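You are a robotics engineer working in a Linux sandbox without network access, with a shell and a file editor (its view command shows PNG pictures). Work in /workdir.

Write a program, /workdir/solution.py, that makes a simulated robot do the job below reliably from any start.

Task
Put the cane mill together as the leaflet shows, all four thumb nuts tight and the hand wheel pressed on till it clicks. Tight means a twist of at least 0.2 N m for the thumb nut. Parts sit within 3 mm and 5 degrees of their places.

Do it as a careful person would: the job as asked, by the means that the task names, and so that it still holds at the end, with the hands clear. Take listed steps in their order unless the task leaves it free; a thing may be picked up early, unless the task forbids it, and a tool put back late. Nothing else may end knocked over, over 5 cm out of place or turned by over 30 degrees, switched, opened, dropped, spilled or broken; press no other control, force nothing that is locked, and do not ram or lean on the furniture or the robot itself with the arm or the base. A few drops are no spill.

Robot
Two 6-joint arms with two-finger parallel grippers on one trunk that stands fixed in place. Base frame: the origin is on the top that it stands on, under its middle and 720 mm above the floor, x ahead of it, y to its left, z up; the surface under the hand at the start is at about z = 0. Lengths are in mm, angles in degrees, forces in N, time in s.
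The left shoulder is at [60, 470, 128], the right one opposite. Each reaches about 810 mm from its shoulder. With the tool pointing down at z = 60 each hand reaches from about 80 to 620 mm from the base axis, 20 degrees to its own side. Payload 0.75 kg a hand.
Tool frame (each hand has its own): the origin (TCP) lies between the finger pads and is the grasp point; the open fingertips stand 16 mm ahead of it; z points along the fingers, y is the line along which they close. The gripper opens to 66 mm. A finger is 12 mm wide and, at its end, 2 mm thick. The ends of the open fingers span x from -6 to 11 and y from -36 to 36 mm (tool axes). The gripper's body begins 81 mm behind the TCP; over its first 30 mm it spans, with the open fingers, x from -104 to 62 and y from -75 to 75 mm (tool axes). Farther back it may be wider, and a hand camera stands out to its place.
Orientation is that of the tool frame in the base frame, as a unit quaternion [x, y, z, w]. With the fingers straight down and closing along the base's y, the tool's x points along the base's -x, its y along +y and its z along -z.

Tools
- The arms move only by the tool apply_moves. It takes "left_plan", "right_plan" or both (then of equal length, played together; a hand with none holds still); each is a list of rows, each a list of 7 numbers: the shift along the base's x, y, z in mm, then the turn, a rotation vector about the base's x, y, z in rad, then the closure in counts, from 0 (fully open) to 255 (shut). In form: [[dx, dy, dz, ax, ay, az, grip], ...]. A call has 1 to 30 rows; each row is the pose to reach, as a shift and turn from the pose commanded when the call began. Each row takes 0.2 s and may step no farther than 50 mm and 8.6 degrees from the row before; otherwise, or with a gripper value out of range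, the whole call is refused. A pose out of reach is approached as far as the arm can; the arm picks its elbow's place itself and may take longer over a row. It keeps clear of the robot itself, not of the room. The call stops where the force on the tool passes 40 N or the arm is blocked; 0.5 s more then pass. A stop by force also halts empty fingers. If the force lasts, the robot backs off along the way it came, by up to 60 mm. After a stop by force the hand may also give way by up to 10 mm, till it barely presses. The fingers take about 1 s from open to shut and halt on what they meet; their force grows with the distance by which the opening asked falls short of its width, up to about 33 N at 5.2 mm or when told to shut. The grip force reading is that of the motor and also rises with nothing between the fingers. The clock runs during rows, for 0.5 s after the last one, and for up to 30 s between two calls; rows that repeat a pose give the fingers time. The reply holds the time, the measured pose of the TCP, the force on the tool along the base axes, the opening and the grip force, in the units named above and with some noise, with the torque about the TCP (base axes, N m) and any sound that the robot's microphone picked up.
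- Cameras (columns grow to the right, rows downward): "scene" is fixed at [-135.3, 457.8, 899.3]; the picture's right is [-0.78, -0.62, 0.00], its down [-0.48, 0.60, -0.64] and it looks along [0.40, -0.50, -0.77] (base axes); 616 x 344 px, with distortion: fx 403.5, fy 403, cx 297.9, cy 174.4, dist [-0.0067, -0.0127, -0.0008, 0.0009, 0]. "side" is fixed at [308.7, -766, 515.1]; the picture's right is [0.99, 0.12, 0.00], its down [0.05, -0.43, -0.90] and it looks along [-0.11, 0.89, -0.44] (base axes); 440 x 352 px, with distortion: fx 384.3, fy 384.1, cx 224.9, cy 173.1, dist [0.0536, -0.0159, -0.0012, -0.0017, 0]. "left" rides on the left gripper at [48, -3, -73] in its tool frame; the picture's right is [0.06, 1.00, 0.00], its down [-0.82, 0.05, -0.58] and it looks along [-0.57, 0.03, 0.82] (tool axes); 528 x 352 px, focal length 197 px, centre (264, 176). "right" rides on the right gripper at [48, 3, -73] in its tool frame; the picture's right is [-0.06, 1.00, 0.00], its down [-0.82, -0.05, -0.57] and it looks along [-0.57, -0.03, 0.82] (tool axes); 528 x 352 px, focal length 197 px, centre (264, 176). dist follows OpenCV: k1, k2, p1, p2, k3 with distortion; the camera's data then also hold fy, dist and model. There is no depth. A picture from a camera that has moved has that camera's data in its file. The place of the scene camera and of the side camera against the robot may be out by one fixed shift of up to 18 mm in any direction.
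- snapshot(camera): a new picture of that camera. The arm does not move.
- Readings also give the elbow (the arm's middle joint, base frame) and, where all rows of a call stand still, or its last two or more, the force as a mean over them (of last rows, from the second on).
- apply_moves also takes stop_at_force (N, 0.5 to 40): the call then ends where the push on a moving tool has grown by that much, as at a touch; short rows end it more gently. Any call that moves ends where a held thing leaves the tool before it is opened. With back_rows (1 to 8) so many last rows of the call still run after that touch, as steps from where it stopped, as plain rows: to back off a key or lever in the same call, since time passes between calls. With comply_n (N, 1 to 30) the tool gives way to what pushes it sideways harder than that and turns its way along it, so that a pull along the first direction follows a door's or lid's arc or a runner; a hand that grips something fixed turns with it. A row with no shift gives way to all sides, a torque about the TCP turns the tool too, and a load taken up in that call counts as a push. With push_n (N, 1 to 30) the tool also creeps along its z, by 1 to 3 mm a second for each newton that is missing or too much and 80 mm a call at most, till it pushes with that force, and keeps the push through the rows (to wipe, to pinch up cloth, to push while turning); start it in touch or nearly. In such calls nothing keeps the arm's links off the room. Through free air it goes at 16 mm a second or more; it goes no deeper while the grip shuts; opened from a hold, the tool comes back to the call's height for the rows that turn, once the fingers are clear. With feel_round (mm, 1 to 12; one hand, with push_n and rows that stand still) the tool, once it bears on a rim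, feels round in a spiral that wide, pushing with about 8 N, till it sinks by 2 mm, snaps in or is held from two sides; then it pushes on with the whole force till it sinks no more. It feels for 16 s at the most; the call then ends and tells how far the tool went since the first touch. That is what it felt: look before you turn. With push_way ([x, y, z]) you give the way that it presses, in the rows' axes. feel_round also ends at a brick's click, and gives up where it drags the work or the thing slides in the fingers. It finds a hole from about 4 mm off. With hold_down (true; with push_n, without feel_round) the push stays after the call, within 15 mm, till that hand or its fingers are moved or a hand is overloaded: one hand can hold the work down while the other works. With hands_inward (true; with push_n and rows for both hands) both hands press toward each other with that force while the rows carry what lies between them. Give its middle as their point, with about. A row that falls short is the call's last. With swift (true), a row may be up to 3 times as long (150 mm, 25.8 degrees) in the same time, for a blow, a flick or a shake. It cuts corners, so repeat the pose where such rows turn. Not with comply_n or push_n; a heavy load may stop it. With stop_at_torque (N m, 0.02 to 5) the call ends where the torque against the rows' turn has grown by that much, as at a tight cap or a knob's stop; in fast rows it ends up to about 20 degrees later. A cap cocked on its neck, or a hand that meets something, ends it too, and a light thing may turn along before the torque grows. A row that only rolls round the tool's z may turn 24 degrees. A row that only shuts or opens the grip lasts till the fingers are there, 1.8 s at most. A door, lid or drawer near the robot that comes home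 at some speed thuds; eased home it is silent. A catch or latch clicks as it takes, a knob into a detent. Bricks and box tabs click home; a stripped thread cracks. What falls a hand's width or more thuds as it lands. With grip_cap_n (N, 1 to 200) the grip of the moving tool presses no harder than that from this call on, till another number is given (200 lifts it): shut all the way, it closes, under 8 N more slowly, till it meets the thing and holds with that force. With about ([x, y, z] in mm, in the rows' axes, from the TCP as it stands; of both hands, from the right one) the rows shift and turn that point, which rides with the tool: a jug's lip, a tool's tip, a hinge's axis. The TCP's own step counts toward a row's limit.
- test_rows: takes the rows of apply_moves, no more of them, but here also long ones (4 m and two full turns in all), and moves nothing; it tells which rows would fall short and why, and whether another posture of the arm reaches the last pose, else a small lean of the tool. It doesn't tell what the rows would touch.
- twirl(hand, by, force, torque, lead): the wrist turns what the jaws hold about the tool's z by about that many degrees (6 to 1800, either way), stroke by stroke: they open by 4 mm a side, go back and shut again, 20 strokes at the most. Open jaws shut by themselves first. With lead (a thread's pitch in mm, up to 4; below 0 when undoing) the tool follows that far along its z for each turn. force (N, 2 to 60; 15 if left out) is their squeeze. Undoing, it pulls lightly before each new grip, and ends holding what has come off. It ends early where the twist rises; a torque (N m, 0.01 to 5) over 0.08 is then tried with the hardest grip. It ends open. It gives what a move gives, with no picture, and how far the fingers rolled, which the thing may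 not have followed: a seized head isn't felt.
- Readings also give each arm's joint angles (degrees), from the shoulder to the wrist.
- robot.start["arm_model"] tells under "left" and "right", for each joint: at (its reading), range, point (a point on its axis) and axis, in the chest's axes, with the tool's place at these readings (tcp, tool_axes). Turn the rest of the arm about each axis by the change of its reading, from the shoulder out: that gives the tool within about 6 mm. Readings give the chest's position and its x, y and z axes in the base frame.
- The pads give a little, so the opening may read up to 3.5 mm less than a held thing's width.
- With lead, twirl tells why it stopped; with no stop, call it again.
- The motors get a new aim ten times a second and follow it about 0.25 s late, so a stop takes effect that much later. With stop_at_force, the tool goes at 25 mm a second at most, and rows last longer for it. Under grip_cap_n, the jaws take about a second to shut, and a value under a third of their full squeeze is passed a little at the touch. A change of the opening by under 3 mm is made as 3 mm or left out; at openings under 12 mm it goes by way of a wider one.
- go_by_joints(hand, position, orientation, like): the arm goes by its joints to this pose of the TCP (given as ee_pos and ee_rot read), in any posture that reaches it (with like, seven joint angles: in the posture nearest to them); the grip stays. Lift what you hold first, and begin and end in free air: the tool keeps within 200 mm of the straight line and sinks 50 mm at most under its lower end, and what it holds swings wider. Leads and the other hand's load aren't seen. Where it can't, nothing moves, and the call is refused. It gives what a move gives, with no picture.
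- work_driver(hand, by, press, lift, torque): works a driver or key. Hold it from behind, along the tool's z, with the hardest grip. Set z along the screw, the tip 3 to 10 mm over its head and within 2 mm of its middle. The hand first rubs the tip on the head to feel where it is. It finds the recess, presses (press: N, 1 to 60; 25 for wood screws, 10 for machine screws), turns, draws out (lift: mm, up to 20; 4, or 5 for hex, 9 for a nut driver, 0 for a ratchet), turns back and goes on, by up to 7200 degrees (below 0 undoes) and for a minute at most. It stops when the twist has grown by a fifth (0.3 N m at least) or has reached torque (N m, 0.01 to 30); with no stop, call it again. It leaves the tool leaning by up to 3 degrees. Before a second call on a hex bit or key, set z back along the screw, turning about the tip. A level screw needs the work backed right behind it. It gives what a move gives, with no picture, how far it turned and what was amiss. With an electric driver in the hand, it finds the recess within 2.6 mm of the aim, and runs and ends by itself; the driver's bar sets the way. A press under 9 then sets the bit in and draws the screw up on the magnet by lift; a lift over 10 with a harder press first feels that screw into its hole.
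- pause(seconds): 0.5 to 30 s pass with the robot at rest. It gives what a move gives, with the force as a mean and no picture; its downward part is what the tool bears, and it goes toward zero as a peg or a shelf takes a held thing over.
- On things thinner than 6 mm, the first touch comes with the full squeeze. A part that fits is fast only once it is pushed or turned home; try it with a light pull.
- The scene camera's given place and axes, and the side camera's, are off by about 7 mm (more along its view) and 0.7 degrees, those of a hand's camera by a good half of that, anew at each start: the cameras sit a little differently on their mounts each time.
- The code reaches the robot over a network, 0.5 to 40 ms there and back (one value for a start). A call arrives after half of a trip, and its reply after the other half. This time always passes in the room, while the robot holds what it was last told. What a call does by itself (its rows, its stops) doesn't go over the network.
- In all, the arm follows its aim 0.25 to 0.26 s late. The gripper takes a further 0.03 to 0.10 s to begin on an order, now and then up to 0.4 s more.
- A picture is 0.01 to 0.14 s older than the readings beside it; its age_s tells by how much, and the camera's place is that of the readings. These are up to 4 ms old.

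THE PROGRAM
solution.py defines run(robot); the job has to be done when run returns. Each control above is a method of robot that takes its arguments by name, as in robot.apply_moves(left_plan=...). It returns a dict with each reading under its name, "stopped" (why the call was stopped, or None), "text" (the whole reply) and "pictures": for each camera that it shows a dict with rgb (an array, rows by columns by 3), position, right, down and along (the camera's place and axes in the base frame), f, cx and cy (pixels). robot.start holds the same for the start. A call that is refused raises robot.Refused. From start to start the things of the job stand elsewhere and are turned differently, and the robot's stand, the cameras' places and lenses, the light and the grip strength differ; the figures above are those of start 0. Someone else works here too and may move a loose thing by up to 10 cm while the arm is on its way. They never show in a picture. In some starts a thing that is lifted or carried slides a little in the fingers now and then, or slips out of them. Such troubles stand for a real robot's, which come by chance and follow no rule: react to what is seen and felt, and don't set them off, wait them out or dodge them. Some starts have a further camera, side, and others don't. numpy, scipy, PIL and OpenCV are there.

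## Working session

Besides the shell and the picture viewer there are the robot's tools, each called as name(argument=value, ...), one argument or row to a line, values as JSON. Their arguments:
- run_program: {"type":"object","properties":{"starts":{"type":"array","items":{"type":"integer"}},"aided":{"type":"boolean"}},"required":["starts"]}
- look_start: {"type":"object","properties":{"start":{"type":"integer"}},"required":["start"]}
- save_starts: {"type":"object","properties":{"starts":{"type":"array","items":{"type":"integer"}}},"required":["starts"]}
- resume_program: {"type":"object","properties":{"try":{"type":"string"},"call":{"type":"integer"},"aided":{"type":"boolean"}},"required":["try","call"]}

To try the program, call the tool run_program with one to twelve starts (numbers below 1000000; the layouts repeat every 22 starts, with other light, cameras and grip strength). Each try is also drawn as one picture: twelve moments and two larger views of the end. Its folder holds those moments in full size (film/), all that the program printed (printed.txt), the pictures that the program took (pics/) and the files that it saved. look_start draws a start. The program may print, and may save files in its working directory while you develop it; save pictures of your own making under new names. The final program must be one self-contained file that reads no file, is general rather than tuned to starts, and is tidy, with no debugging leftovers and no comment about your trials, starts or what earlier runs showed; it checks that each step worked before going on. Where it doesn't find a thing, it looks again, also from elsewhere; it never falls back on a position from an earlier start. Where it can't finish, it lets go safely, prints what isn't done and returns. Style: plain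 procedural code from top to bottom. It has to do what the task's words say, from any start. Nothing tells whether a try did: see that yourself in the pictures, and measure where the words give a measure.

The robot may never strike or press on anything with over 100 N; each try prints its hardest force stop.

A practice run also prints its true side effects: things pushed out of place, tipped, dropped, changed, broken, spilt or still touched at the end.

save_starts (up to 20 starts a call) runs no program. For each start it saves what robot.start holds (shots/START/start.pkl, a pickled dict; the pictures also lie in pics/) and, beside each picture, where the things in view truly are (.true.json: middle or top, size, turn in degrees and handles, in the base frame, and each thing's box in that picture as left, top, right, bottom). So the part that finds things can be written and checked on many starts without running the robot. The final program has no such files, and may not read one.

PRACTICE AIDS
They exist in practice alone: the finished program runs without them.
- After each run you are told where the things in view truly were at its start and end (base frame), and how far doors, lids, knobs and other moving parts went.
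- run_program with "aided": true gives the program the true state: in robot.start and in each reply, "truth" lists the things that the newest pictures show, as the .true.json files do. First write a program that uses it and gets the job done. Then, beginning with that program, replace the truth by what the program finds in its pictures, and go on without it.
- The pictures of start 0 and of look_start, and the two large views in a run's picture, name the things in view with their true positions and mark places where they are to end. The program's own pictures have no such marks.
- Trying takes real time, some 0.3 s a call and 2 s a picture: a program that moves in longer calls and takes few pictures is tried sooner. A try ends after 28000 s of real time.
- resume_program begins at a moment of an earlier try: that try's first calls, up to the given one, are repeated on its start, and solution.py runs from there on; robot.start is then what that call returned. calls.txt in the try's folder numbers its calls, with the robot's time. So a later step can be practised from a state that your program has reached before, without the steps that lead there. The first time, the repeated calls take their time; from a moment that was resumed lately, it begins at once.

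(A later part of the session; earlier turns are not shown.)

```bash
cd /workdir && wc -l src/* dev/*.py dev/*.sh && cat src/a_geo.py src/b_kin.py
```

```text
    73 src/a_geo.py
    40 src/b_kin.py
   198 src/c_shapes.py
   160 src/d_belief.py
   158 src/e_vision.py
   168 src/f_look.py
   153 src/g_move.py
    97 src/h_plan.py
    49 src/i_find.py
   148 src/j_task.py
    56 dev/ba.py
    35 dev/base0.py
     5 dev/build.py
    57 dev/geo.py
    69 dev/hooks.py
    39 dev/kin.py
    32 dev/lib.py
     8 dev/logwrap.py
    14 dev/mont.py
     8 dev/plot.py
    86 dev/pmodels.py
   112 dev/pvis.py
     7 dev/rlog.py
    26 dev/see.py
    28 dev/t1.py
    53 dev/t2.py
    39 dev/t3.py
    23 dev/t4.py
    10 dev/t5.py
    27 dev/t6.py
    18 dev/t7.py
    21 dev/t8.py
    28 dev/t9.py
    13 dev/tr.py
     6 dev/mk.sh
  2064 total
"""Puts the hand cane mill together.

The hand cameras' pictures are matched with edge models of the parts. One Kalman filter turns the
matches into the places of the parts and the errors of the two arms. Grips and paths are chosen
against solid models, and each step is looked at before the next one begins.
Lengths are in mm; a pose is a 4 x 4 matrix; a step is a shift and a rotation vector.
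"""
import functools
import itertools
from types import SimpleNamespace

import cv2
import numpy as np
from scipy.spatial import ConvexHull
from scipy.spatial.transform import Rotation

# ---------------------------------------------------------------- poses

X, Y, Z = np.eye(3)


def turn(vector):
    return Rotation.from_rotvec(vector).as_matrix()


def pose(point=(0, 0, 0), rotation=np.eye(3)):
    out = np.eye(4)
    out[:3, :3], out[:3, 3] = rotation, point
    return out


def shift(x, y, z):
    return pose((x, y, z))


def spin(axis, degrees):
    return pose(rotation=turn(np.asarray(axis) * np.radians(degrees)))


def inverse(a):
    return pose(-a[:3, :3].T @ a[:3, 3], a[:3, :3].T)


def place(a, points):
    return np.asarray(points, float) @ a[:3, :3].T + a[:3, 3]


def unit(v):
    return v / np.maximum(np.linalg.norm(v, axis=-1, keepdims=True), 1e-9)


def nudge(a, step):
    """The pose a, shifted by step[:3] and turned about its own origin by step[3:]."""
    return pose(a[:3, 3] + step[:3], turn(step[3:]) @ a[:3, :3])


def gap(a, b):
    """The step that nudges pose a onto pose b."""
    return np.r_[b[:3, 3] - a[:3, 3], Rotation.from_matrix(b[:3, :3] @ a[:3, :3].T).as_rotvec()]


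def apart(a, b):
    """Distance and angle in degrees between two poses."""
    step = gap(a, b)
    return np.linalg.norm(step[:3]), np.degrees(np.linalg.norm(step[3:]))


def spread(mm, degrees):
    """The covariance of a step, from its standard deviations."""
    return np.diag(np.r_[np.ones(3) * mm, np.radians(np.ones(3) * degrees)] ** 2)


DOWN = spin(Y, 180)
# ---------------------------------------------------------------- the arms' geometry

HANDS = ("left", "right")
SIDE = {"left": 1, "right": -1}
SHOULDER = {"left": np.array([60.0, 470.0, 128.0]), "right": np.array([60.0, -470.0, 128.0])}
UPPER_ARM, FOREARM, HAND = np.array([59.55, 0.0, 300.0]), 300.0, 199.8
JOINT_AXES = (Z, Y, Y, Z, Y, Z)
JOINT_LINKS = (0 * Z, 0 * Z, UPPER_ARM, FOREARM * Z, 0 * Z, 0 * Z)


def chain(hand, joints):
    """The tool's pose, and the place and axis of each joint, for six joint angles in rad."""
    at, points, axes = pose(SHOULDER[hand]), [], []
    for link, axis, rotation in zip(JOINT_LINKS, JOINT_AXES, turn(np.array(JOINT_AXES) * joints[:, None])):
        at = at @ pose(link, rotation)
        points.append(at[:3, 3])
        axes.append(at[:3, :3] @ axis)
    return at @ shift(0, 0, HAND), np.array(points), np.array(axes)


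def joints_for(hand, tools):
    """Joint angles for one tool pose or an array of them, with the elbow up and the wrist bent forward."""
    wrist = tools[..., :3, 3] - HAND * tools[..., :3, 2] - SHOULDER[hand]
    upper, far = np.linalg.norm(UPPER_ARM), np.linalg.norm(wrist, axis=-1)
    bend = np.arccos(np.clip((far ** 2 - upper ** 2 - FOREARM ** 2) / (2 * upper * FOREARM), -1, 1))
    waist = np.arctan2(wrist[..., 1], wrist[..., 0])
    lean = np.arccos(wrist[..., 2] / far) - np.arctan2(FOREARM * np.sin(bend), upper + FOREARM * np.cos(bend))
    forearm = turn(np.outer(waist, Z)) @ turn(np.outer(lean + bend, Y))
    rest = forearm.reshape(tools[..., :3, :3].shape).swapaxes(-1, -2) @ tools[..., :3, :3]
    skew = np.arctan2(UPPER_ARM[0], UPPER_ARM[2])
    return np.stack([waist, lean - skew, bend + skew, np.arctan2(rest[..., 1, 2], rest[..., 0, 2]),
                     np.arccos(np.clip(rest[..., 2, 2], -1, 1)), np.arctan2(rest[..., 2, 1], -rest[..., 2, 0])], axis=-1)


def strain(hand, joints):
    """A cost that grows as the joints near their limits, and is infinite beyond them."""
    waist, _, elbow, roll, pitch, spindle = np.moveaxis(np.degrees(joints), -1, 0)
    margins = np.stack([(75 + SIDE[hand] * waist) / 7, (elbow - 33) / 20, (165 - elbow) / 15, (155 - abs(roll)) / 20,
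                        (pitch - 15) / 20, (122 - pitch) / 8, (168 - abs(spindle)) / 25])
    return np.where(margins.min(axis=0) < 0, np.inf, 2 * (np.maximum(1 - margins, 0) ** 2).sum(axis=0))
```

```bash
cd /workdir && cat src/c_shapes.py src/d_belief.py
```

```text
# ---------------------------------------------------------------- shapes
# An edge point is a place, a tangent and a radius: with a radius, it is the flank of a rod
# about that place. A solid is convex. Round things have their axis along z.

def line(a, b, radius=0.0):
    a, b = np.array(a, float), np.array(b, float)
    count = max(2, round(np.linalg.norm(b - a) / 4))
    points = a + (b - a) * (np.arange(count)[:, None] + 0.5) / count
    return np.column_stack([points, np.tile(unit(b - a), (count, 1)), np.full(count, radius)])


def outline(corners):
    return np.vstack([line(a, b) for a, b in zip(corners, np.roll(corners, 1, axis=0))])


def circle(radius, z, x=0, y=0, count=12):
    angle = 2 * np.pi * np.arange(count) / count
    return np.column_stack([x + radius * np.cos(angle), y + radius * np.sin(angle), np.full(count, z)])


def oblong(xs, ys, z):
    (x0, x1), (y0, y1) = [v if isinstance(v, tuple) else (-v, v) for v in (xs, ys)]
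    return np.array([[x0, y0, z], [x1, y0, z], [x1, y1, z], [x0, y1, z]], float)


def ring(radius, z, x=0, y=0):
    points = circle(radius, z, x, y, round(8 + 1.2 * radius))
    return np.column_stack([points, unit(np.cross(Z, points - [x, y, z])), np.zeros(len(points))])


def flanks(radius, z0, z1, x=0, y=0):
    return np.vstack([line((x, y, z0), (x, y, z1), side * radius) for side in (-1, 1)])


def uprights(xs, ys, z0, z1):
    return np.vstack([line(a, b) for a, b in zip(oblong(xs, ys, z0), oblong(xs, ys, z1))])


def notched(x, ys, z, notch=6.6):
    return np.vstack([outline(oblong(xs, ys, z)) for xs in ((-x, -notch), (notch, x))])


def prism(bottom, top):
    """The faces of the solid between two loops of corners, and points along its edges."""
    faces = np.unique(ConvexHull(np.vstack([bottom, top])).equations.round(4), axis=0)
    edges = np.vstack([outline(bottom), outline(top)] + [line(a, b) for a, b in zip(bottom, top)])
    return faces, np.vstack([bottom, top, edges[:, :3]])


def box(xs, ys, z0, z1):
    return prism(oblong(xs, ys, z0), oblong(xs, ys, z1))


def rod(radius, z0, z1, x=0, y=0):
    return prism(circle(radius, z0, x, y), circle(radius, z1, x, y))


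def make_shape(solids, edges=(np.zeros((0, 7)),)):
    most, pieces = max(len(faces) for faces, _ in solids), [points for _, points in solids]
    skin = np.vstack(pieces)
    skin = skin[np.unique((skin / 4).round(), axis=0, return_index=True)[1]]
    core = np.vstack([0.7 * points + 0.3 * points.mean(axis=0) for points in pieces])
    low, high = skin.min(axis=0), skin.max(axis=0)
    return SimpleNamespace(faces=np.array([np.resize(faces, (most, 4)) for faces, _ in solids]), pieces=pieces,
                           skin=skin, core=core[np.linspace(0, len(core) - 1, 41).astype(int)], edges=np.vstack(edges),
                           low=low, high=high, middle=(low + high) / 2, radius=np.linalg.norm(high - low) / 2)


BOARD_TOP = 12.0
STUDS = [(x, y) for x in (27, -27) for y in (40, -40)]
BASE_TOP, CHEEK_TOP, STUD_TOP = 19.5, 75.0, 162.0


def frame_shape():
    solids = [box(75, 95, 0, BASE_TOP)]
    edges = [outline(oblong(74.8, 94.8, BASE_TOP)), outline(oblong(73.3, 93.6, 1.1))]
    for ys in ((32.2, 47.6), (-47.6, -32.2)):
        solids.append(box(40, ys, BASE_TOP, CHEEK_TOP))
        edges += [notched(39.8, ys, CHEEK_TOP), uprights(39.8, ys, BASE_TOP, CHEEK_TOP),
                  outline(oblong(39.8, ys, BASE_TOP))]
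    for x, y in STUDS:
        solids.append(rod(3.9, CHEEK_TOP, STUD_TOP, x, y))
        edges += [flanks(3.85, CHEEK_TOP, STUD_TOP - 1, x, y), ring(3.1, STUD_TOP, x, y)]
    return make_shape(solids, edges)


def bar_shape(x, y, height, top_edges):
    holes = [ring(4.35, z, side * 27) for side in (-1, 1) for z in (0, height)]
    return make_shape([box(x, y, 0, height)], [top_edges, notched(x, y, 0), uprights(x, y, 0, height)] + holes)


def pan_shape():
    edges = []
    for x, y, z in ((58.2, 29.5, 22.5), (56.0, 29.2, 0.0)):
        edges += [line((6 - x, side * y, z), (x - 6, side * y, z)) for side in (-1, 1)]
        edges += [line((side * x, 6 - y, z), (side * x, y - 6, z)) for side in (-1, 1)]
    walls = [box(xs, 29.5, 0, 23) for xs in ((-58, -56.5), (56.5, 58))]
    walls += [box(58, ys, 0, 23) for ys in ((-29.5, -28), (28, 29.5))]
    return make_shape(walls + [box(58, 29.5, 0, 1.5)], edges)


def roller_shape(*ends):
    pieces = [(18.9, -27.6, 27.6), (5.85, 27.6, 51.2), (5.85, -51.7, -27.6), *ends]
    edges = [flanks(*piece) for piece in pieces] + [ring(21.5, 51.2), ring(21.5, 62.4)]
    edges += [ring(radius, z) for radius, *heights in (pieces[0], *ends) for z in heights]
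    edges.append(ring(5.85, -51.7))
    return make_shape([rod(*piece) for piece in pieces + [(21, 51.2, 62.4)]], edges)


def cover_shape():
    edges = [outline(oblong(40.3, 49.6, 3.2)), ring(8.35, 3.2), ring(8.35, 21.3), flanks(8.35, 3.2, 21.3)]
    edges += [ring(4.7, 3.2, x, y) for x, y in STUDS]
    return make_shape([box(40.3, 49.6, 0, 3.2), rod(8.35, 3.2, 21.3)], edges)


def nut_shape():
    edges = [ring(12.85, 16.3), ring(12.85, 5.8), ring(3.5, 16.3), flanks(12.85, 5.8, 16.3)]
    return make_shape([rod(12.85, 5.8, 16.3), rod(7, 0, 5.8)], edges)


def wheel_shape():
    edges = [ring(radius, z) for radius in (44.8, 55.9) for z in (2.4, 13.3)]
    edges += [ring(13.9, 24.7), ring(5.8, 24.7), flanks(13.9, 13, 24.7),
              flanks(8.3, 21, 56, 0, -50), ring(8.3, 56, 0, -50)]
    loops = [place(spin(Z, angle), [[44.8, 0, 2.4], [55.9, 0, 2.4], [55.9, 0, 13.3], [44.8, 0, 13.3]])
             for angle in range(0, 361, 20)]
    solids = [prism(a, b) for a, b in zip(loops, loops[1:])]
    for angle in range(-90, 270, 72):
        low, high = [place(spin(Z, angle), oblong((14, 45), 4, z)) for z in (3, 10)]
        solids.append(prism(low, high))
        edges += [line(high[0], high[1]), line(high[2], high[3])]
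    return make_shape(solids + [rod(13.9, 0, 24.7), rod(8.3, 13, 58, 0, -50)], edges)


def finger_solids(opening, side):
    tip, knee, root = [oblong(xs, (side * (opening / 2 + inner), side * (opening / 2 + outer)), z)
                       for xs, inner, outer, z in (((-1.6, 8.2), 0, 2.2, 16), ((-24, 23), 5, 27, -45),
                                                   ((-24, 23), 7, 42, -85))]
    return [prism(tip, knee), prism(knee, root)]


@functools.cache
def gripper_shape(opening):
    """The gripper in its tool's axes: rail, camera, bracket, motors and fingers."""
    solids = [box(22, 53, -108, -81), box((40, 62), 13, -95, -74), box((-112, -60), 22, -136, -95),
              box((-60, -20), 20, -140, -112), box(30, 36, -220, -108)]
    return make_shape(solids + finger_solids(opening, -1) + finger_solids(opening, 1))


def finger_outline(opening):
    """The rail, and the edges of the fingers as their own camera sees them."""
    corners = np.array([[-21.5, 5.5, -39.7], [-1.6, 0.05, 15.8], [8.1, 0.05, 15.8],
                        [8.1, 2.0, 15.8], [15.4, 17.1, -19.7]]) + Y * opening / 2
    edges = [line(*corners[i:i + 2] * [1, side, 1]) for side in (-1, 1) for i in (0, 1, 3)]
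    return make_shape([box(22, 53, -108, -81)], edges)


SHAPES = {
    "board": make_shape([box(135, 320, -BOARD_TOP, 0)], [outline(oblong(135, 320, 0))]),
    "frame": frame_shape(),
    "pan": pan_shape(),
    "short roller": roller_shape(),
    "long roller": roller_shape((8.6, -59.8, -51.7), (5.5, -79.4, -59.8)),
    "block": bar_shape(40, 8.05, 42.3, notched(40, 8.05, 42.3)),
    "saddle": bar_shape(39.7, 7.8, 24, outline(oblong(39.7, 7.8, 24))),
    "cover": cover_shape(),
    "nut": nut_shape(),
    "wheel": wheel_shape(),
}
COLOURS = {"frame": "green", "pan": "steel", "short roller": "steel", "long roller": "steel", "block": "nylon",
           "saddle": "brass", "cover": "green", "nut": "brass", "wheel": "red"}


def heights_over(shape, points):
    """How far each point lies outside each face of each solid."""
    return np.moveaxis(shape.faces[..., :3] @ points.T, -1, 0) + shape.faces[..., 3]


def shadowed(shape, at, eye, points, grown=-0.45):
    """Which of the points the shape, grown by that much, hides from the eye."""
    eye, points = place(inverse(at), eye), place(inverse(at), points)
    near = np.linalg.norm(np.cross(unit(points - eye), shape.middle - eye), axis=1) < shape.radius
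    first, last = heights_over(shape, eye[None]) - grown, heights_over(shape, points[near]) - grown
    crossing = first / (first - last + 1e-12)
    enters = np.where(last < first, crossing, 0).max(axis=2)
    leaves = np.where(last >= first, crossing, 1).min(axis=2)
    near[near] = (np.maximum(enters, 0) < np.minimum(leaves, 1)).any(axis=1)
    return near


def room_between(a, b, enough=30.0):
    """The free distance between two (shape, pose) pairs, up to enough; below 0 they overlap."""
    for (shape, at), (other, other_at) in ((a, b), (b, a)):
        points = place(inverse(at) @ other_at, other.skin)
        points = points[((points > shape.low - enough) & (points < shape.high + enough)).all(axis=1)]
        if len(points):
            enough = min(enough, max(heights_over(shape, points).max(axis=2).min(), -2.0))
    return enough
# ---------------------------------------------------------------- what is known
# Each unknown has six places in the filter's covariance. An arm has four unknowns: the offsets of
# its joints, the set of its base, the seat of its camera, and a slack that fades as it moves.
# A thing has one: its pose on its parent, which is the room (None), the frame or an arm.

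world = SimpleNamespace(robot=None, arms={}, things=[], frame=None, board=None, views=[], fixtures=[],
                        covariance=np.zeros((0, 0)), chance=np.random.default_rng(0))
SLACK = spread(0.8, 0.15)
PINCH = np.array([3.3, 0, 10])


def add_unknown(covariance):
    size = len(world.covariance)
    world.covariance = np.pad(world.covariance, (0, 6))
    world.covariance[size:, size:] = covariance
    return slice(size, size + 6)


def forget(slot, covariance):
    world.covariance[slot], world.covariance[:, slot] = 0, 0
    world.covariance[slot, slot] = covariance


def tool_reading(reply, hand):
    return pose(reply[hand + "_ee_pos"], Rotation.from_quat(reply[hand + "_ee_rot"]).as_matrix())


def camera_reading(picture):
    u, _, v = np.linalg.svd(np.column_stack([picture["right"], picture["down"], picture["along"]]))
    return pose(picture["position"], u @ v)


def add_arm(hand, start):
    reading = tool_reading(start, hand)
    world.arms[hand] = SimpleNamespace(
        hand=hand, reading=reading, opening=start[hand + "_gripper_width"], grip=0,
        aimed=reading[:3, :3], lead=np.zeros(6), reply=start,
        offsets=np.zeros(6), offsets_slot=add_unknown(np.diag(np.radians([1.0, 1.5, 2.0, 3.0, 3.0, 3.0]) ** 2)),
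        base=pose(SHOULDER[hand]), base_slot=add_unknown(spread(3.0, 0.5)),
        slack=np.zeros(6), slack_slot=add_unknown(SLACK),
        mount=inverse(reading) @ camera_reading(start["pictures"][hand]), mount_slot=add_unknown(spread(4.0, 0.5)))


def add_thing(kind, at, covariance):
    thing = SimpleNamespace(kind=kind, shape=SHAPES[kind], parent=None, local=at, slot=add_unknown(covariance),
                            seen=None)
    world.things.append(thing)
    return thing


def is_arm(node):
    return hasattr(node, "hand")


def take_readings(reply):
    for hand, arm in world.arms.items():
        reading = tool_reading(reply, hand)
        mm, degrees = apart(arm.reading, reading)
        kept = np.exp(-mm / 150 - degrees / 60)
        arm.reading, arm.opening, arm.slack = reading, reply[hand + "_gripper_width"], arm.slack * kept
        world.covariance[arm.slack_slot] *= kept
        world.covariance[:, arm.slack_slot] *= kept
        world.covariance[arm.slack_slot, arm.slack_slot] += (1 - kept ** 2) * SLACK


def true_chain(arm, joints):
    """As chain, with the arm's errors."""
    footing = arm.base @ pose(-SHOULDER[arm.hand])
    tool, points, axes = chain(arm.hand, joints + arm.offsets)
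    return nudge(footing @ tool, arm.slack), place(footing, points), axes @ footing[:3, :3].T


def joints_now(arm):
    return joints_for(arm.hand, arm.reading)


def joints_at(arm, tools):
    """The joint readings at which the tool truly has this pose, or each of these."""
    tools = np.array(tools)
    tools[..., :3, 3] -= arm.slack[:3]
    tools[..., :3, :3] = turn(-arm.slack[3:]) @ tools[..., :3, :3]
    return joints_for(arm.hand, pose(SHOULDER[arm.hand]) @ inverse(arm.base) @ tools) - arm.offsets


def where(node):
    """The true pose of a thing, or of an arm's tool."""
    if node is None:
        return np.eye(4)
    if is_arm(node):
        return true_chain(node, joints_now(node))[0]
    return where(node.parent) @ node.local


def attach(thing, parent, covariance):
    thing.local, thing.parent = inverse(where(parent)) @ where(thing), parent
    forget(thing.slot, covariance)


def lever(point, pivot, axes=np.eye(3)):
    """Carries a step about the pivot, given in these axes, over to the point."""
    return np.block([[axes, np.cross(axes.T, point - pivot).T], [np.zeros((3, 3)), axes]])


def square_in_grip(thing, mm, degrees):
    """The pads hold a thing square and midway between them; it may slide and turn along them by about so much."""
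    ideal = inverse(thing.grip.at)
    free = lever(ideal[:3, 3], PINCH)[:, [0, 2, 4]] * [mm, mm, np.radians(degrees)]
    if thing.kind not in ("pan", "block", "saddle"):
        free = np.column_stack([free, np.r_[0, 0, 0, np.radians(degrees) * ideal[:3, 2]]])
    weights = np.array([1, 1, 1, 30, 30, 30])
    step = free @ np.linalg.lstsq(free * weights[:, None], gap(ideal, thing.local) * weights, rcond=None)[0]
    thing.local = nudge(ideal, step)
    tilt = lever(thing.local[:3, 3], PINCH)
    forget(thing.slot, free @ free.T + tilt @ spread(0.4, [0.3, 0.3, 0.7]) @ tilt.T)


def sway(node, point):
    """The step of a point that rides on the node, for a change in each unknown."""
    if node is None:
        return np.zeros((6, len(world.covariance)))
    if not is_arm(node):
        out = sway(node.parent, point)
        out[:, node.slot] = lever(point, where(node)[:3, 3], where(node.parent)[:3, :3])
        return out
    out = sway(None, point)
    tool, points, axes = true_chain(node, joints_now(node))
    out[:, node.offsets_slot] = np.vstack([np.cross(axes, point - points).T, axes.T])
    out[:, node.base_slot] = lever(point, node.base[:3, 3])
    out[:, node.slack_slot] = lever(point, tool[:3, 3])
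    return out


def sway_seen(arm, node):
    """As sway, for the node's origin and as the arm's camera sees it."""
    point, tool = where(node)[:3, 3], where(arm)
    out = sway(node, point) - sway(arm, point)
    out[:, arm.mount_slot] = -lever(point, (tool @ arm.mount)[:3, 3], tool[:3, :3])
    return out


def correct(change):
    for arm in world.arms.values():
        arm.offsets, arm.slack = arm.offsets + change[arm.offsets_slot], arm.slack + change[arm.slack_slot]
        arm.base, arm.mount = nudge(arm.base, change[arm.base_slot]), nudge(arm.mount, change[arm.mount_slot])
    for thing in world.things:
        thing.local = nudge(thing.local, change[thing.slot])


def fuse(arm, node, match):
    """Takes in that the arm's camera saw the node as the match tells."""
    in_camera, change = inverse(where(arm) @ arm.mount) @ match.unbiased, np.zeros(len(world.covariance))
    for _ in range(3):
        effect = sway_seen(arm, node)
        missed = gap(where(node), where(arm) @ arm.mount @ in_camera) + effect @ change
        linked = world.covariance @ effect.T
        gain = linked @ np.linalg.solve(np.eye(6) + match.weight @ effect @ linked, match.weight)
        correct(gain @ missed - change)
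        change = gain @ missed
    world.covariance -= gain @ linked.T
    world.covariance = (world.covariance + world.covariance.T) / 2
```

```bash
cd /workdir && cat src/e_vision.py src/f_look.py
```

```text
# ---------------------------------------------------------------- matching shapes with pictures

def make_view(arm, picture):
    rgb = np.asarray(picture["rgb"])
    lab = cv2.cvtColor(cv2.GaussianBlur(rgb.astype("f4"), (0, 0), 0.6) / 255, cv2.COLOR_RGB2Lab)
    weighted = lab * np.float32([1.0, 1.3, 1.3])
    view = SimpleNamespace(arm=arm, joints=joints_now(arm), at=where(arm) @ arm.mount,
                           focal=picture["f"], size=np.array(rgb.shape[1::-1]),
                           centre=np.array([picture["cx"], picture["cy"]]) - 0.5, rgb=rgb,
                           dx=cv2.Scharr(weighted, -1, 1, 0, scale=1 / 32),
                           dy=cv2.Scharr(weighted, -1, 0, 1, scale=1 / 32),
                           colours=colour_maps(lab), fingers=np.zeros(rgb.shape[:2], bool))
    view.edge_maps = edge_maps(view)
    return view


def colour_maps(lab):
    """For each material, how much each pixel looks like it. The wood in the picture sets the scale."""
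    light = lab[..., 0]
    red, yellow = lab[..., 1] / (light + 16), lab[..., 2] / (light + 16)
    wood = yellow[(yellow > 0.15) & (yellow < 0.45) & (red > -0.05) & (red < 0.2) & (light > 40)]
    yellow = yellow / (np.median(wood) if len(wood) > 500 else 0.28)
    grey, glare = abs(red) < 0.09, 0.5 * (light > 96)
    return {"green": 1.0 * (red < -0.17), "red": 1.0 * (red > 0.27),
            "brass": np.maximum((yellow > 1.5) & (abs(red) < 0.25), glare),
            "steel": 1.0 * (grey & (yellow < 0.5) & (light > 22)), "nylon": 1.0 * (grey & (yellow < 0.75) & (light > 45))}


def silhouette(view, pieces, at):
    """The pixels that these convex pieces cover, and a few more around them."""
    mask = np.zeros(view.size[::-1], "u1")
    for points in pieces:
        points = place(at, points[place(inverse(view.at) @ at, points)[:, 2] > 4])
        if len(points):
            cv2.fillConvexPoly(mask, cv2.convexHull(project(view, points).round().astype("i4")), 1)
    return cv2.dilate(mask, np.ones((7, 7))) > 0


def edge_maps(view):
    """For eight directions, how near each pixel is to an edge across that direction."""
    maps = []
    for angle in np.arange(8) * np.pi / 8:
        cos, sin = np.float32(np.cos(angle)), np.float32(np.sin(angle))
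        across = np.linalg.norm(cos * view.dx + sin * view.dy, axis=2)
        along = np.linalg.norm(cos * view.dy - sin * view.dx, axis=2)
        edge = np.maximum(across - 1.5 * along, 0) ** 2
        edge = cv2.GaussianBlur(cv2.dilate(edge / (edge + 9), np.ones((3, 3))), (0, 0), 1.6)
        maps.append(edge - 0.7 * cv2.blur(edge, (31, 31)))
    return np.array(maps)


def project(view, points):
    seen = place(inverse(view.at), points)
    return seen[..., :2] / np.maximum(seen[..., 2:], 1) * view.focal + view.centre


def pixel_of(view, pixels):
    """Row and column indices for pixels, kept within the picture."""
    pixels = np.clip(pixels, 0, view.size - 1).round().astype(int)
    return pixels[..., 1], pixels[..., 0]


def edge_score(view, pixels, normals):
    """For each set of pixels, how well it lies on edges with these normals."""
    directions = np.round(np.arctan2(normals[:, 1], normals[:, 0]) * 8 / np.pi).astype(int) % 8
    return view.edge_maps[(directions, *pixel_of(view, pixels))].mean(axis=-1)


def in_sight(view, points, blinds):
    """Which points are in the picture and behind neither the fingers nor one of the (shape, pose) blinds."""
    pixels = project(view, points)
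    free = ((pixels > 3) & (pixels < view.size - 4)).all(axis=1) & ~view.fingers[pixel_of(view, pixels)]
    free &= (points - view.at[:3, 3]) @ view.at[:3, 2] > 15
    for shape, at in blinds:
        if free.any():
            free[free] = ~shadowed(shape, at, view.at[:3, 3], points[free])
    return free


def edges_in_sight(view, shape, at, blinds):
    """The shape's visible edge points, in its own axes, and their edges' normals in the picture."""
    points, tangents, radii = shape.edges[:, :3], shape.edges[:, 3:6], shape.edges[:, 6:]
    sight = place(inverse(at), view.at[:3, 3]) - points
    square = sight - tangents * (sight * tangents).sum(axis=1, keepdims=True)
    sine = np.minimum(abs(radii) / (np.linalg.norm(square, axis=1, keepdims=True) + 1e-9), 1)
    points = points + radii * np.sqrt(1 - sine ** 2) * np.cross(tangents, unit(square)) + abs(radii) * sine * unit(square)
    keep = in_sight(view, place(at, points), [(shape, at)] + blinds) & (abs((unit(sight) * tangents).sum(axis=1)) < 0.96)
    keep[keep] = ~shadowed(shape, at, view.at[:3, 3], place(at, points[keep] + 9 * unit(sight[keep])), 0.4)
    run = unit(project(view, place(at, points[keep] + tangents[keep])) - project(view, place(at, points[keep])))
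    return points[keep], run[:, ::-1] * [-1, 1]


def slopes(view, at, points, normals):
    """How far each point moves along its normal in the picture, for a step of the pose."""
    seen = place(inverse(view.at) @ at, points)
    pull = np.column_stack([normals, -(normals * seen[:, :2]).sum(axis=1) / seen[:, 2]]) * view.focal / seen[:, 2:]
    pull = pull @ view.at[:3, :3].T
    return np.hstack([pull, np.cross(points @ at[:3, :3].T, pull)])


def edges_across(view, pixels, normals, reach):
    """Offsets and strengths of the picture's edges along each normal."""
    offsets, runs = np.arange(-reach, reach + 0.1, 0.5), normals[:, ::-1] * [1, -1]
    spots = (pixels[:, None] + offsets[:, None] * normals[:, None]).astype("f4")
    dx, dy = [sum(cv2.remap(image, spots + np.float32(side * runs[:, None]), None, cv2.INTER_LINEAR)
                  for side in (-1, 0, 1)) / 3 for image in (view.dx, view.dy)]
    across = np.linalg.norm(dx * normals[:, None, :1] + dy * normals[:, None, 1:], axis=2)
    along = np.linalg.norm(dx * runs[:, None, :1] + dy * runs[:, None, 1:], axis=2)
    before, here, after = across[:, :-2], across[:, 1:-1], across[:, 2:]
    peak = (here > before) & (here >= after) & (along[:, 1:-1] < 0.6 * here)
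    offsets = offsets[1:-1] + peak * 0.25 * (before - after) / np.minimum(before - 2 * here + after, -1e-6)
    return offsets, peak * here ** 2 / (here ** 2 + 2.0 ** 2) * (1 + here / 40)


def refine(view, shape, at, blinds, expected, covariance, blur):
    """Draws the shape onto the nearest edges, from a blur of that many pixels down to a sharp match."""
    prior = np.linalg.inv(covariance)
    for width in (blur, 1.0):
        points, normals = edges_in_sight(view, shape, at, blinds)
        if len(points) < 10:
            return SimpleNamespace(at=at, count=0, quality=0.0, merit=0.0)
        pixels = project(view, place(at, points))
        offsets, strengths = edges_across(view, pixels, normals, np.ceil(2.5 * width))
        for sigma in np.geomspace(width, max(0.7, width / 3), 7):
            misses = offsets - ((project(view, place(at, points)) - pixels) * normals).sum(axis=1, keepdims=True)
            shares = strengths * np.exp(-0.5 * (misses / sigma) ** 2)
            support = shares.sum(axis=1)
            misses, trust = (shares * misses).sum(axis=1) / (support + 1e-9), support / (support + 0.25)
            slope = slopes(view, at, points, normals)
            weighted = slope.T * trust / max(sigma, 0.7) ** 2 * 40 / (40 + 0.3 * len(points))
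            weight, pull = weighted @ slope, weighted @ misses
            at = nudge(at, np.linalg.solve(weight + prior, 1.4 * pull + prior @ gap(at, expected)))
    strayed = gap(expected, at)
    unbiased = nudge(at, np.linalg.solve(weight + 1e-3 * prior, prior @ strayed))
    return SimpleNamespace(at=at, unbiased=unbiased, weight=weight, count=len(points), quality=trust.mean(),
                           merit=(trust - 0.3).sum() - 0.3 * strayed @ prior @ strayed)


def match_shape(view, shape, expected, covariance, blinds):
    """The best match of a shape that is near the expected pose, as near as the covariance tells."""
    points, normals = edges_in_sight(view, shape, expected, blinds)
    if len(points) < 10:
        return SimpleNamespace(at=expected, count=0, quality=0.0, merit=0.0)
    slope = slopes(view, expected, points, normals)
    doubt = np.sqrt(((slope @ covariance) * slope).sum(axis=1).mean())
    starts = [expected]
    if doubt > 1.5:
        some = slice(None, None, 1 + len(points) // 200)
        steps = world.chance.multivariate_normal(np.zeros(6), 1.5 * covariance, int(min(40 * doubt ** 2, 4000)))
        moved = (points[some] @ expected[:3, :3].T) @ turn(steps[:, 3:]).transpose(0, 2, 1)
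        pixels = project(view, moved + (expected[:3, 3] + steps[:, :3])[:, None])
        scores = edge_score(view, pixels, normals[some])
        for _ in range(2 if doubt < 4 else 5):
            best = scores.argmax()
            starts.append(nudge(expected, steps[best]))
            scores[np.linalg.norm(pixels - pixels[best], axis=2).mean(axis=1) < 3] = -1
    blur = np.clip(doubt, 1.2, 3.0)
    return max((refine(view, shape, at, blinds, expected, covariance, blur) for at in starts), key=lambda m: m.merit)
# ---------------------------------------------------------------- looking and searching

RESTS = {kind: [np.eye(4)] for kind in COLOURS}
RESTS["short roller"] = RESTS["long roller"] = [spin(X, -90)]
YAWS = {"nut": [0], "wheel": range(0, 360, 12), "short roller": range(0, 360, 6), "long roller": range(0, 360, 6)}


def blinds_for(node, arm):
    """All that may hide the node from the arm's camera, as (shape, pose) pairs."""
    others = [other for other in world.arms.values() if other is not arm]
    return ([(thing.shape, where(thing)) for thing in world.things if thing is not node and thing is not world.board]
            + [(gripper_shape(round(other.opening)), where(other)) for other in others])


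def colour_share(view, kind, at, blinds):
    """How much of what shows of a thing at that pose has the thing's colour."""
    points = place(at, SHAPES[kind].core)
    points = points[in_sight(view, points, blinds)]
    if kind not in COLOURS or len(points) < 5:
        return 1.0
    return view.colours[COLOURS[kind]][pixel_of(view, project(view, points))].mean()


def match_known(view, arm, node, shape, blinds):
    effect = sway_seen(arm, node)
    return match_shape(view, shape, where(node), effect @ world.covariance @ effect.T + spread(0.3, 0.1), blinds)


def look(arm):
    """Takes a picture and brings the places of all things in it up to date.

    Afterwards each thing's seen is True, False if it isn't where it should be, or None if it can't be told.
    """
    view = make_view(arm, world.robot.snapshot(camera=arm.hand)["pictures"][arm.hand])
    if arm.opening > 60:
        match = match_known(view, arm, arm, finger_outline(arm.opening), [])
        if match.quality > 0.55:
            fuse(arm, arm, match)
    view.at = where(arm) @ arm.mount
    fingers = finger_solids(arm.opening, -1) + finger_solids(arm.opening, 1)
    view.fingers = silhouette(view, [points for _, points in fingers], where(arm))
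    for thing in world.things:
        thing.seen = None
        if thing.kind not in ("frame", "board") and apart(view.at, where(thing))[0] > 380:
            continue
        if thing.parent is arm:
            square_in_grip(thing, 2.0, 3.0)
        blinds = blinds_for(thing, arm)
        match = thing.match = match_known(view, arm, thing, thing.shape, blinds)
        if match.count < min(40, 0.35 * len(thing.shape.edges)):
            continue
        match.share = colour_share(view, thing.kind, match.at, blinds)
        fluted = "roller" in thing.kind
        coloured = match.share > 0.25 or thing.parent is arm
        thing.seen = bool(match.quality > (0.64 if not coloured else 0.36 if fluted else 0.48))
        if thing.seen:
            match.weight *= 0.08 if fluted else 1.0
            fuse(arm, thing, match)
            view.at = where(arm) @ arm.mount
    world.views = world.views[-11:] + [view]
    return view


def floor_under(points):
    """The height of the table, the board or the frame's base under each point."""
    heights = np.zeros(len(points)) if world.board else np.full(len(points), BOARD_TOP)
    for thing, top in ((world.board, BOARD_TOP), (world.frame, BOARD_TOP + BASE_TOP)):
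        if thing:
            heights[(abs(place(inverse(where(thing)), points)[:, :2]) < thing.shape.high[:2]).all(axis=1)] = top
    return heights


def painted(views, maps, points):
    """The mean of the views' maps where they show the points."""
    total, weights = 0.0, 1e-6
    for view, values in zip(views, maps):
        pixels = project(view, points)
        index = pixel_of(view, pixels)
        weight = ((pixels > 0) & (pixels < view.size - 1)).all(axis=-1) & ~view.fingers[index]
        weight = weight / ((points - view.at[:3, 3]) ** 2).sum(axis=-1)
        total, weights = total + weight * values[index], weights + weight
    return total / weights


def best_views(views, shape, at, blinds):
    """The views that show a shape at that pose, the nearest and most complete first."""
    shown = [in_sight(view, place(at, shape.core), blinds).mean() for view in views]
    order = np.argsort([-share ** 2 / apart(view.at, at)[0] for share, view in zip(shown, views)])
    return [views[index] for index in order if shown[index] > 0.3]


def colour_patches(kind, views, maps):
    """Patches of floor, as arrays of spots, over which the views show the colour of this kind."""
    grid = np.stack(np.meshgrid(np.arange(30, 420, 3.0), np.arange(-420, 420, 3.0), [0.0]), axis=-1)[:, :, 0]
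    spots, radius = grid.reshape(-1, 3), SHAPES[kind].radius
    spots[:, 2] = floor_under(spots)
    blobs = painted(views, maps, grid + 15 * Z)
    for foot, size in ((SHOULDER["left"], 135), (SHOULDER["right"], 135), (np.zeros(3), 60)):
        blobs[np.linalg.norm((grid - foot)[..., :2], axis=-1) < size] = 0
    blobs = cv2.GaussianBlur(blobs, (0, 0), min(radius / 9, 8)).ravel()
    least, patches = max(0.08, 0.3 * blobs.max()), []
    while blobs.max() > least and len(patches) < 6:
        distances = np.linalg.norm((spots - spots[blobs.argmax()])[:, :2], axis=1)
        patches.append(spots[distances < 0.45 * radius + 10])
        blobs[distances < 0.6 * radius + 10] = 0
    return patches


def likely_poses(kind, views, known, blinds):
    """Resting poses at which a thing of this kind would cover its colour and lie on edges, the best first."""
    shape, colour = SHAPES[kind], COLOURS[kind]
    maps = [view.colours[colour].copy() for view in views]
    for (view, values), thing in itertools.product(zip(views, maps), known):
        if COLOURS.get(thing.kind) == colour or {COLOURS.get(thing.kind), colour} == {"steel", "nylon"}:
            values[silhouette(view, thing.shape.pieces, where(thing))] = 0
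    found = []
    for spots, rest in itertools.product(colour_patches(kind, views, maps), RESTS[kind]):
        middle, lying = np.median(spots, axis=0), shift(0, 0, -place(rest, shape.skin)[:, 2].min()) @ rest
        near = best_views(views, shape, pose(middle) @ lying, blinds)[:2]
        for yaw in YAWS.get(kind, range(-90, 90, 6)) if near else ():
            at, scores = spin(Z, yaw) @ lying, 0.0
            for view in near:
                points, normals = edges_in_sight(view, shape, pose(middle) @ at, [])
                some = slice(None, None, 1 + len(points) // 90)
                if len(points) >= 10:
                    pixels = project(view, spots[:, None] + place(at, points[some]))
                    scores = scores + edge_score(view, pixels, normals[some]) / len(near)
            top = np.argsort(-scores * np.ones(len(spots)))[:8]
            shares = painted(views, maps, spots[top, None] + place(at, shape.core)).mean(axis=1)
            found += [(np.broadcast_to(scores, len(spots))[index] * min(share, 0.5), pose(spots[index]) @ at)
                      for index, share in zip(top, shares) if share > 0.2]
    chosen = []
    for _, at in sorted(found, key=lambda pair: -pair[0])[:300]:
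        if all(np.linalg.norm(place(at, shape.core) - place(other, shape.core), axis=1).mean() > 9 for other in chosen):
            chosen.append(at)
    return chosen[:6]


def search(kind, views, known, doubt=spread([3, 3, 2], [1, 1, 5])):
    """The best place for a thing of this kind that none of the known things takes, or None."""
    shape, blinds = SHAPES[kind], [(thing.shape, where(thing)) for thing in known if thing.kind != "board"]
    best = None
    for at in likely_poses(kind, views, known, blinds):
        covariance, matches = doubt, []
        for view in best_views(views, shape, at, blinds)[:3]:
            match = match_shape(view, shape, at, covariance + spread(1.0, 0.3), blinds)
            if match.count:
                matches.append(match)
                at, covariance = match.at, np.linalg.inv(np.linalg.inv(covariance) + 0.05 * match.weight)
        if matches and all(room_between((shape, shift(0, 0, 3) @ at), blind, 0.0) > -1.9 for blind in blinds):
            quality = np.average([match.quality for match in matches], weights=[match.count for match in matches])
            if quality > (0.42 if "roller" in kind else 0.52) and (best is None or quality > best.quality):
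                best = SimpleNamespace(at=at, quality=quality, match=matches[0])
    return best


def settled(kind, at):
    """The pose laid flat, in the nearest way that this kind of thing rests."""
    ups = [rest[2, :3] for rest in RESTS[kind]]
    up = Z - at[2, 2] * at[:3, 2] if "roller" in kind else at[:3, :3] @ max(ups, key=lambda up: up @ at[2, :3])
    at = nudge(at, np.r_[0, 0, 0, np.cross(unit(up), Z)])
    if "roller" not in kind:
        at[2, 3] += floor_under(at[None, :3, 3])[0] - place(at, SHAPES[kind].skin)[:, 2].min()
    return at


def resting_doubt(kind, mm, degrees):
    return spread([mm, mm, 1.5], [1.0, 1.0, degrees]) if "roller" in kind else spread([mm, mm, 0.2], [0.1, 0.1, degrees])
```

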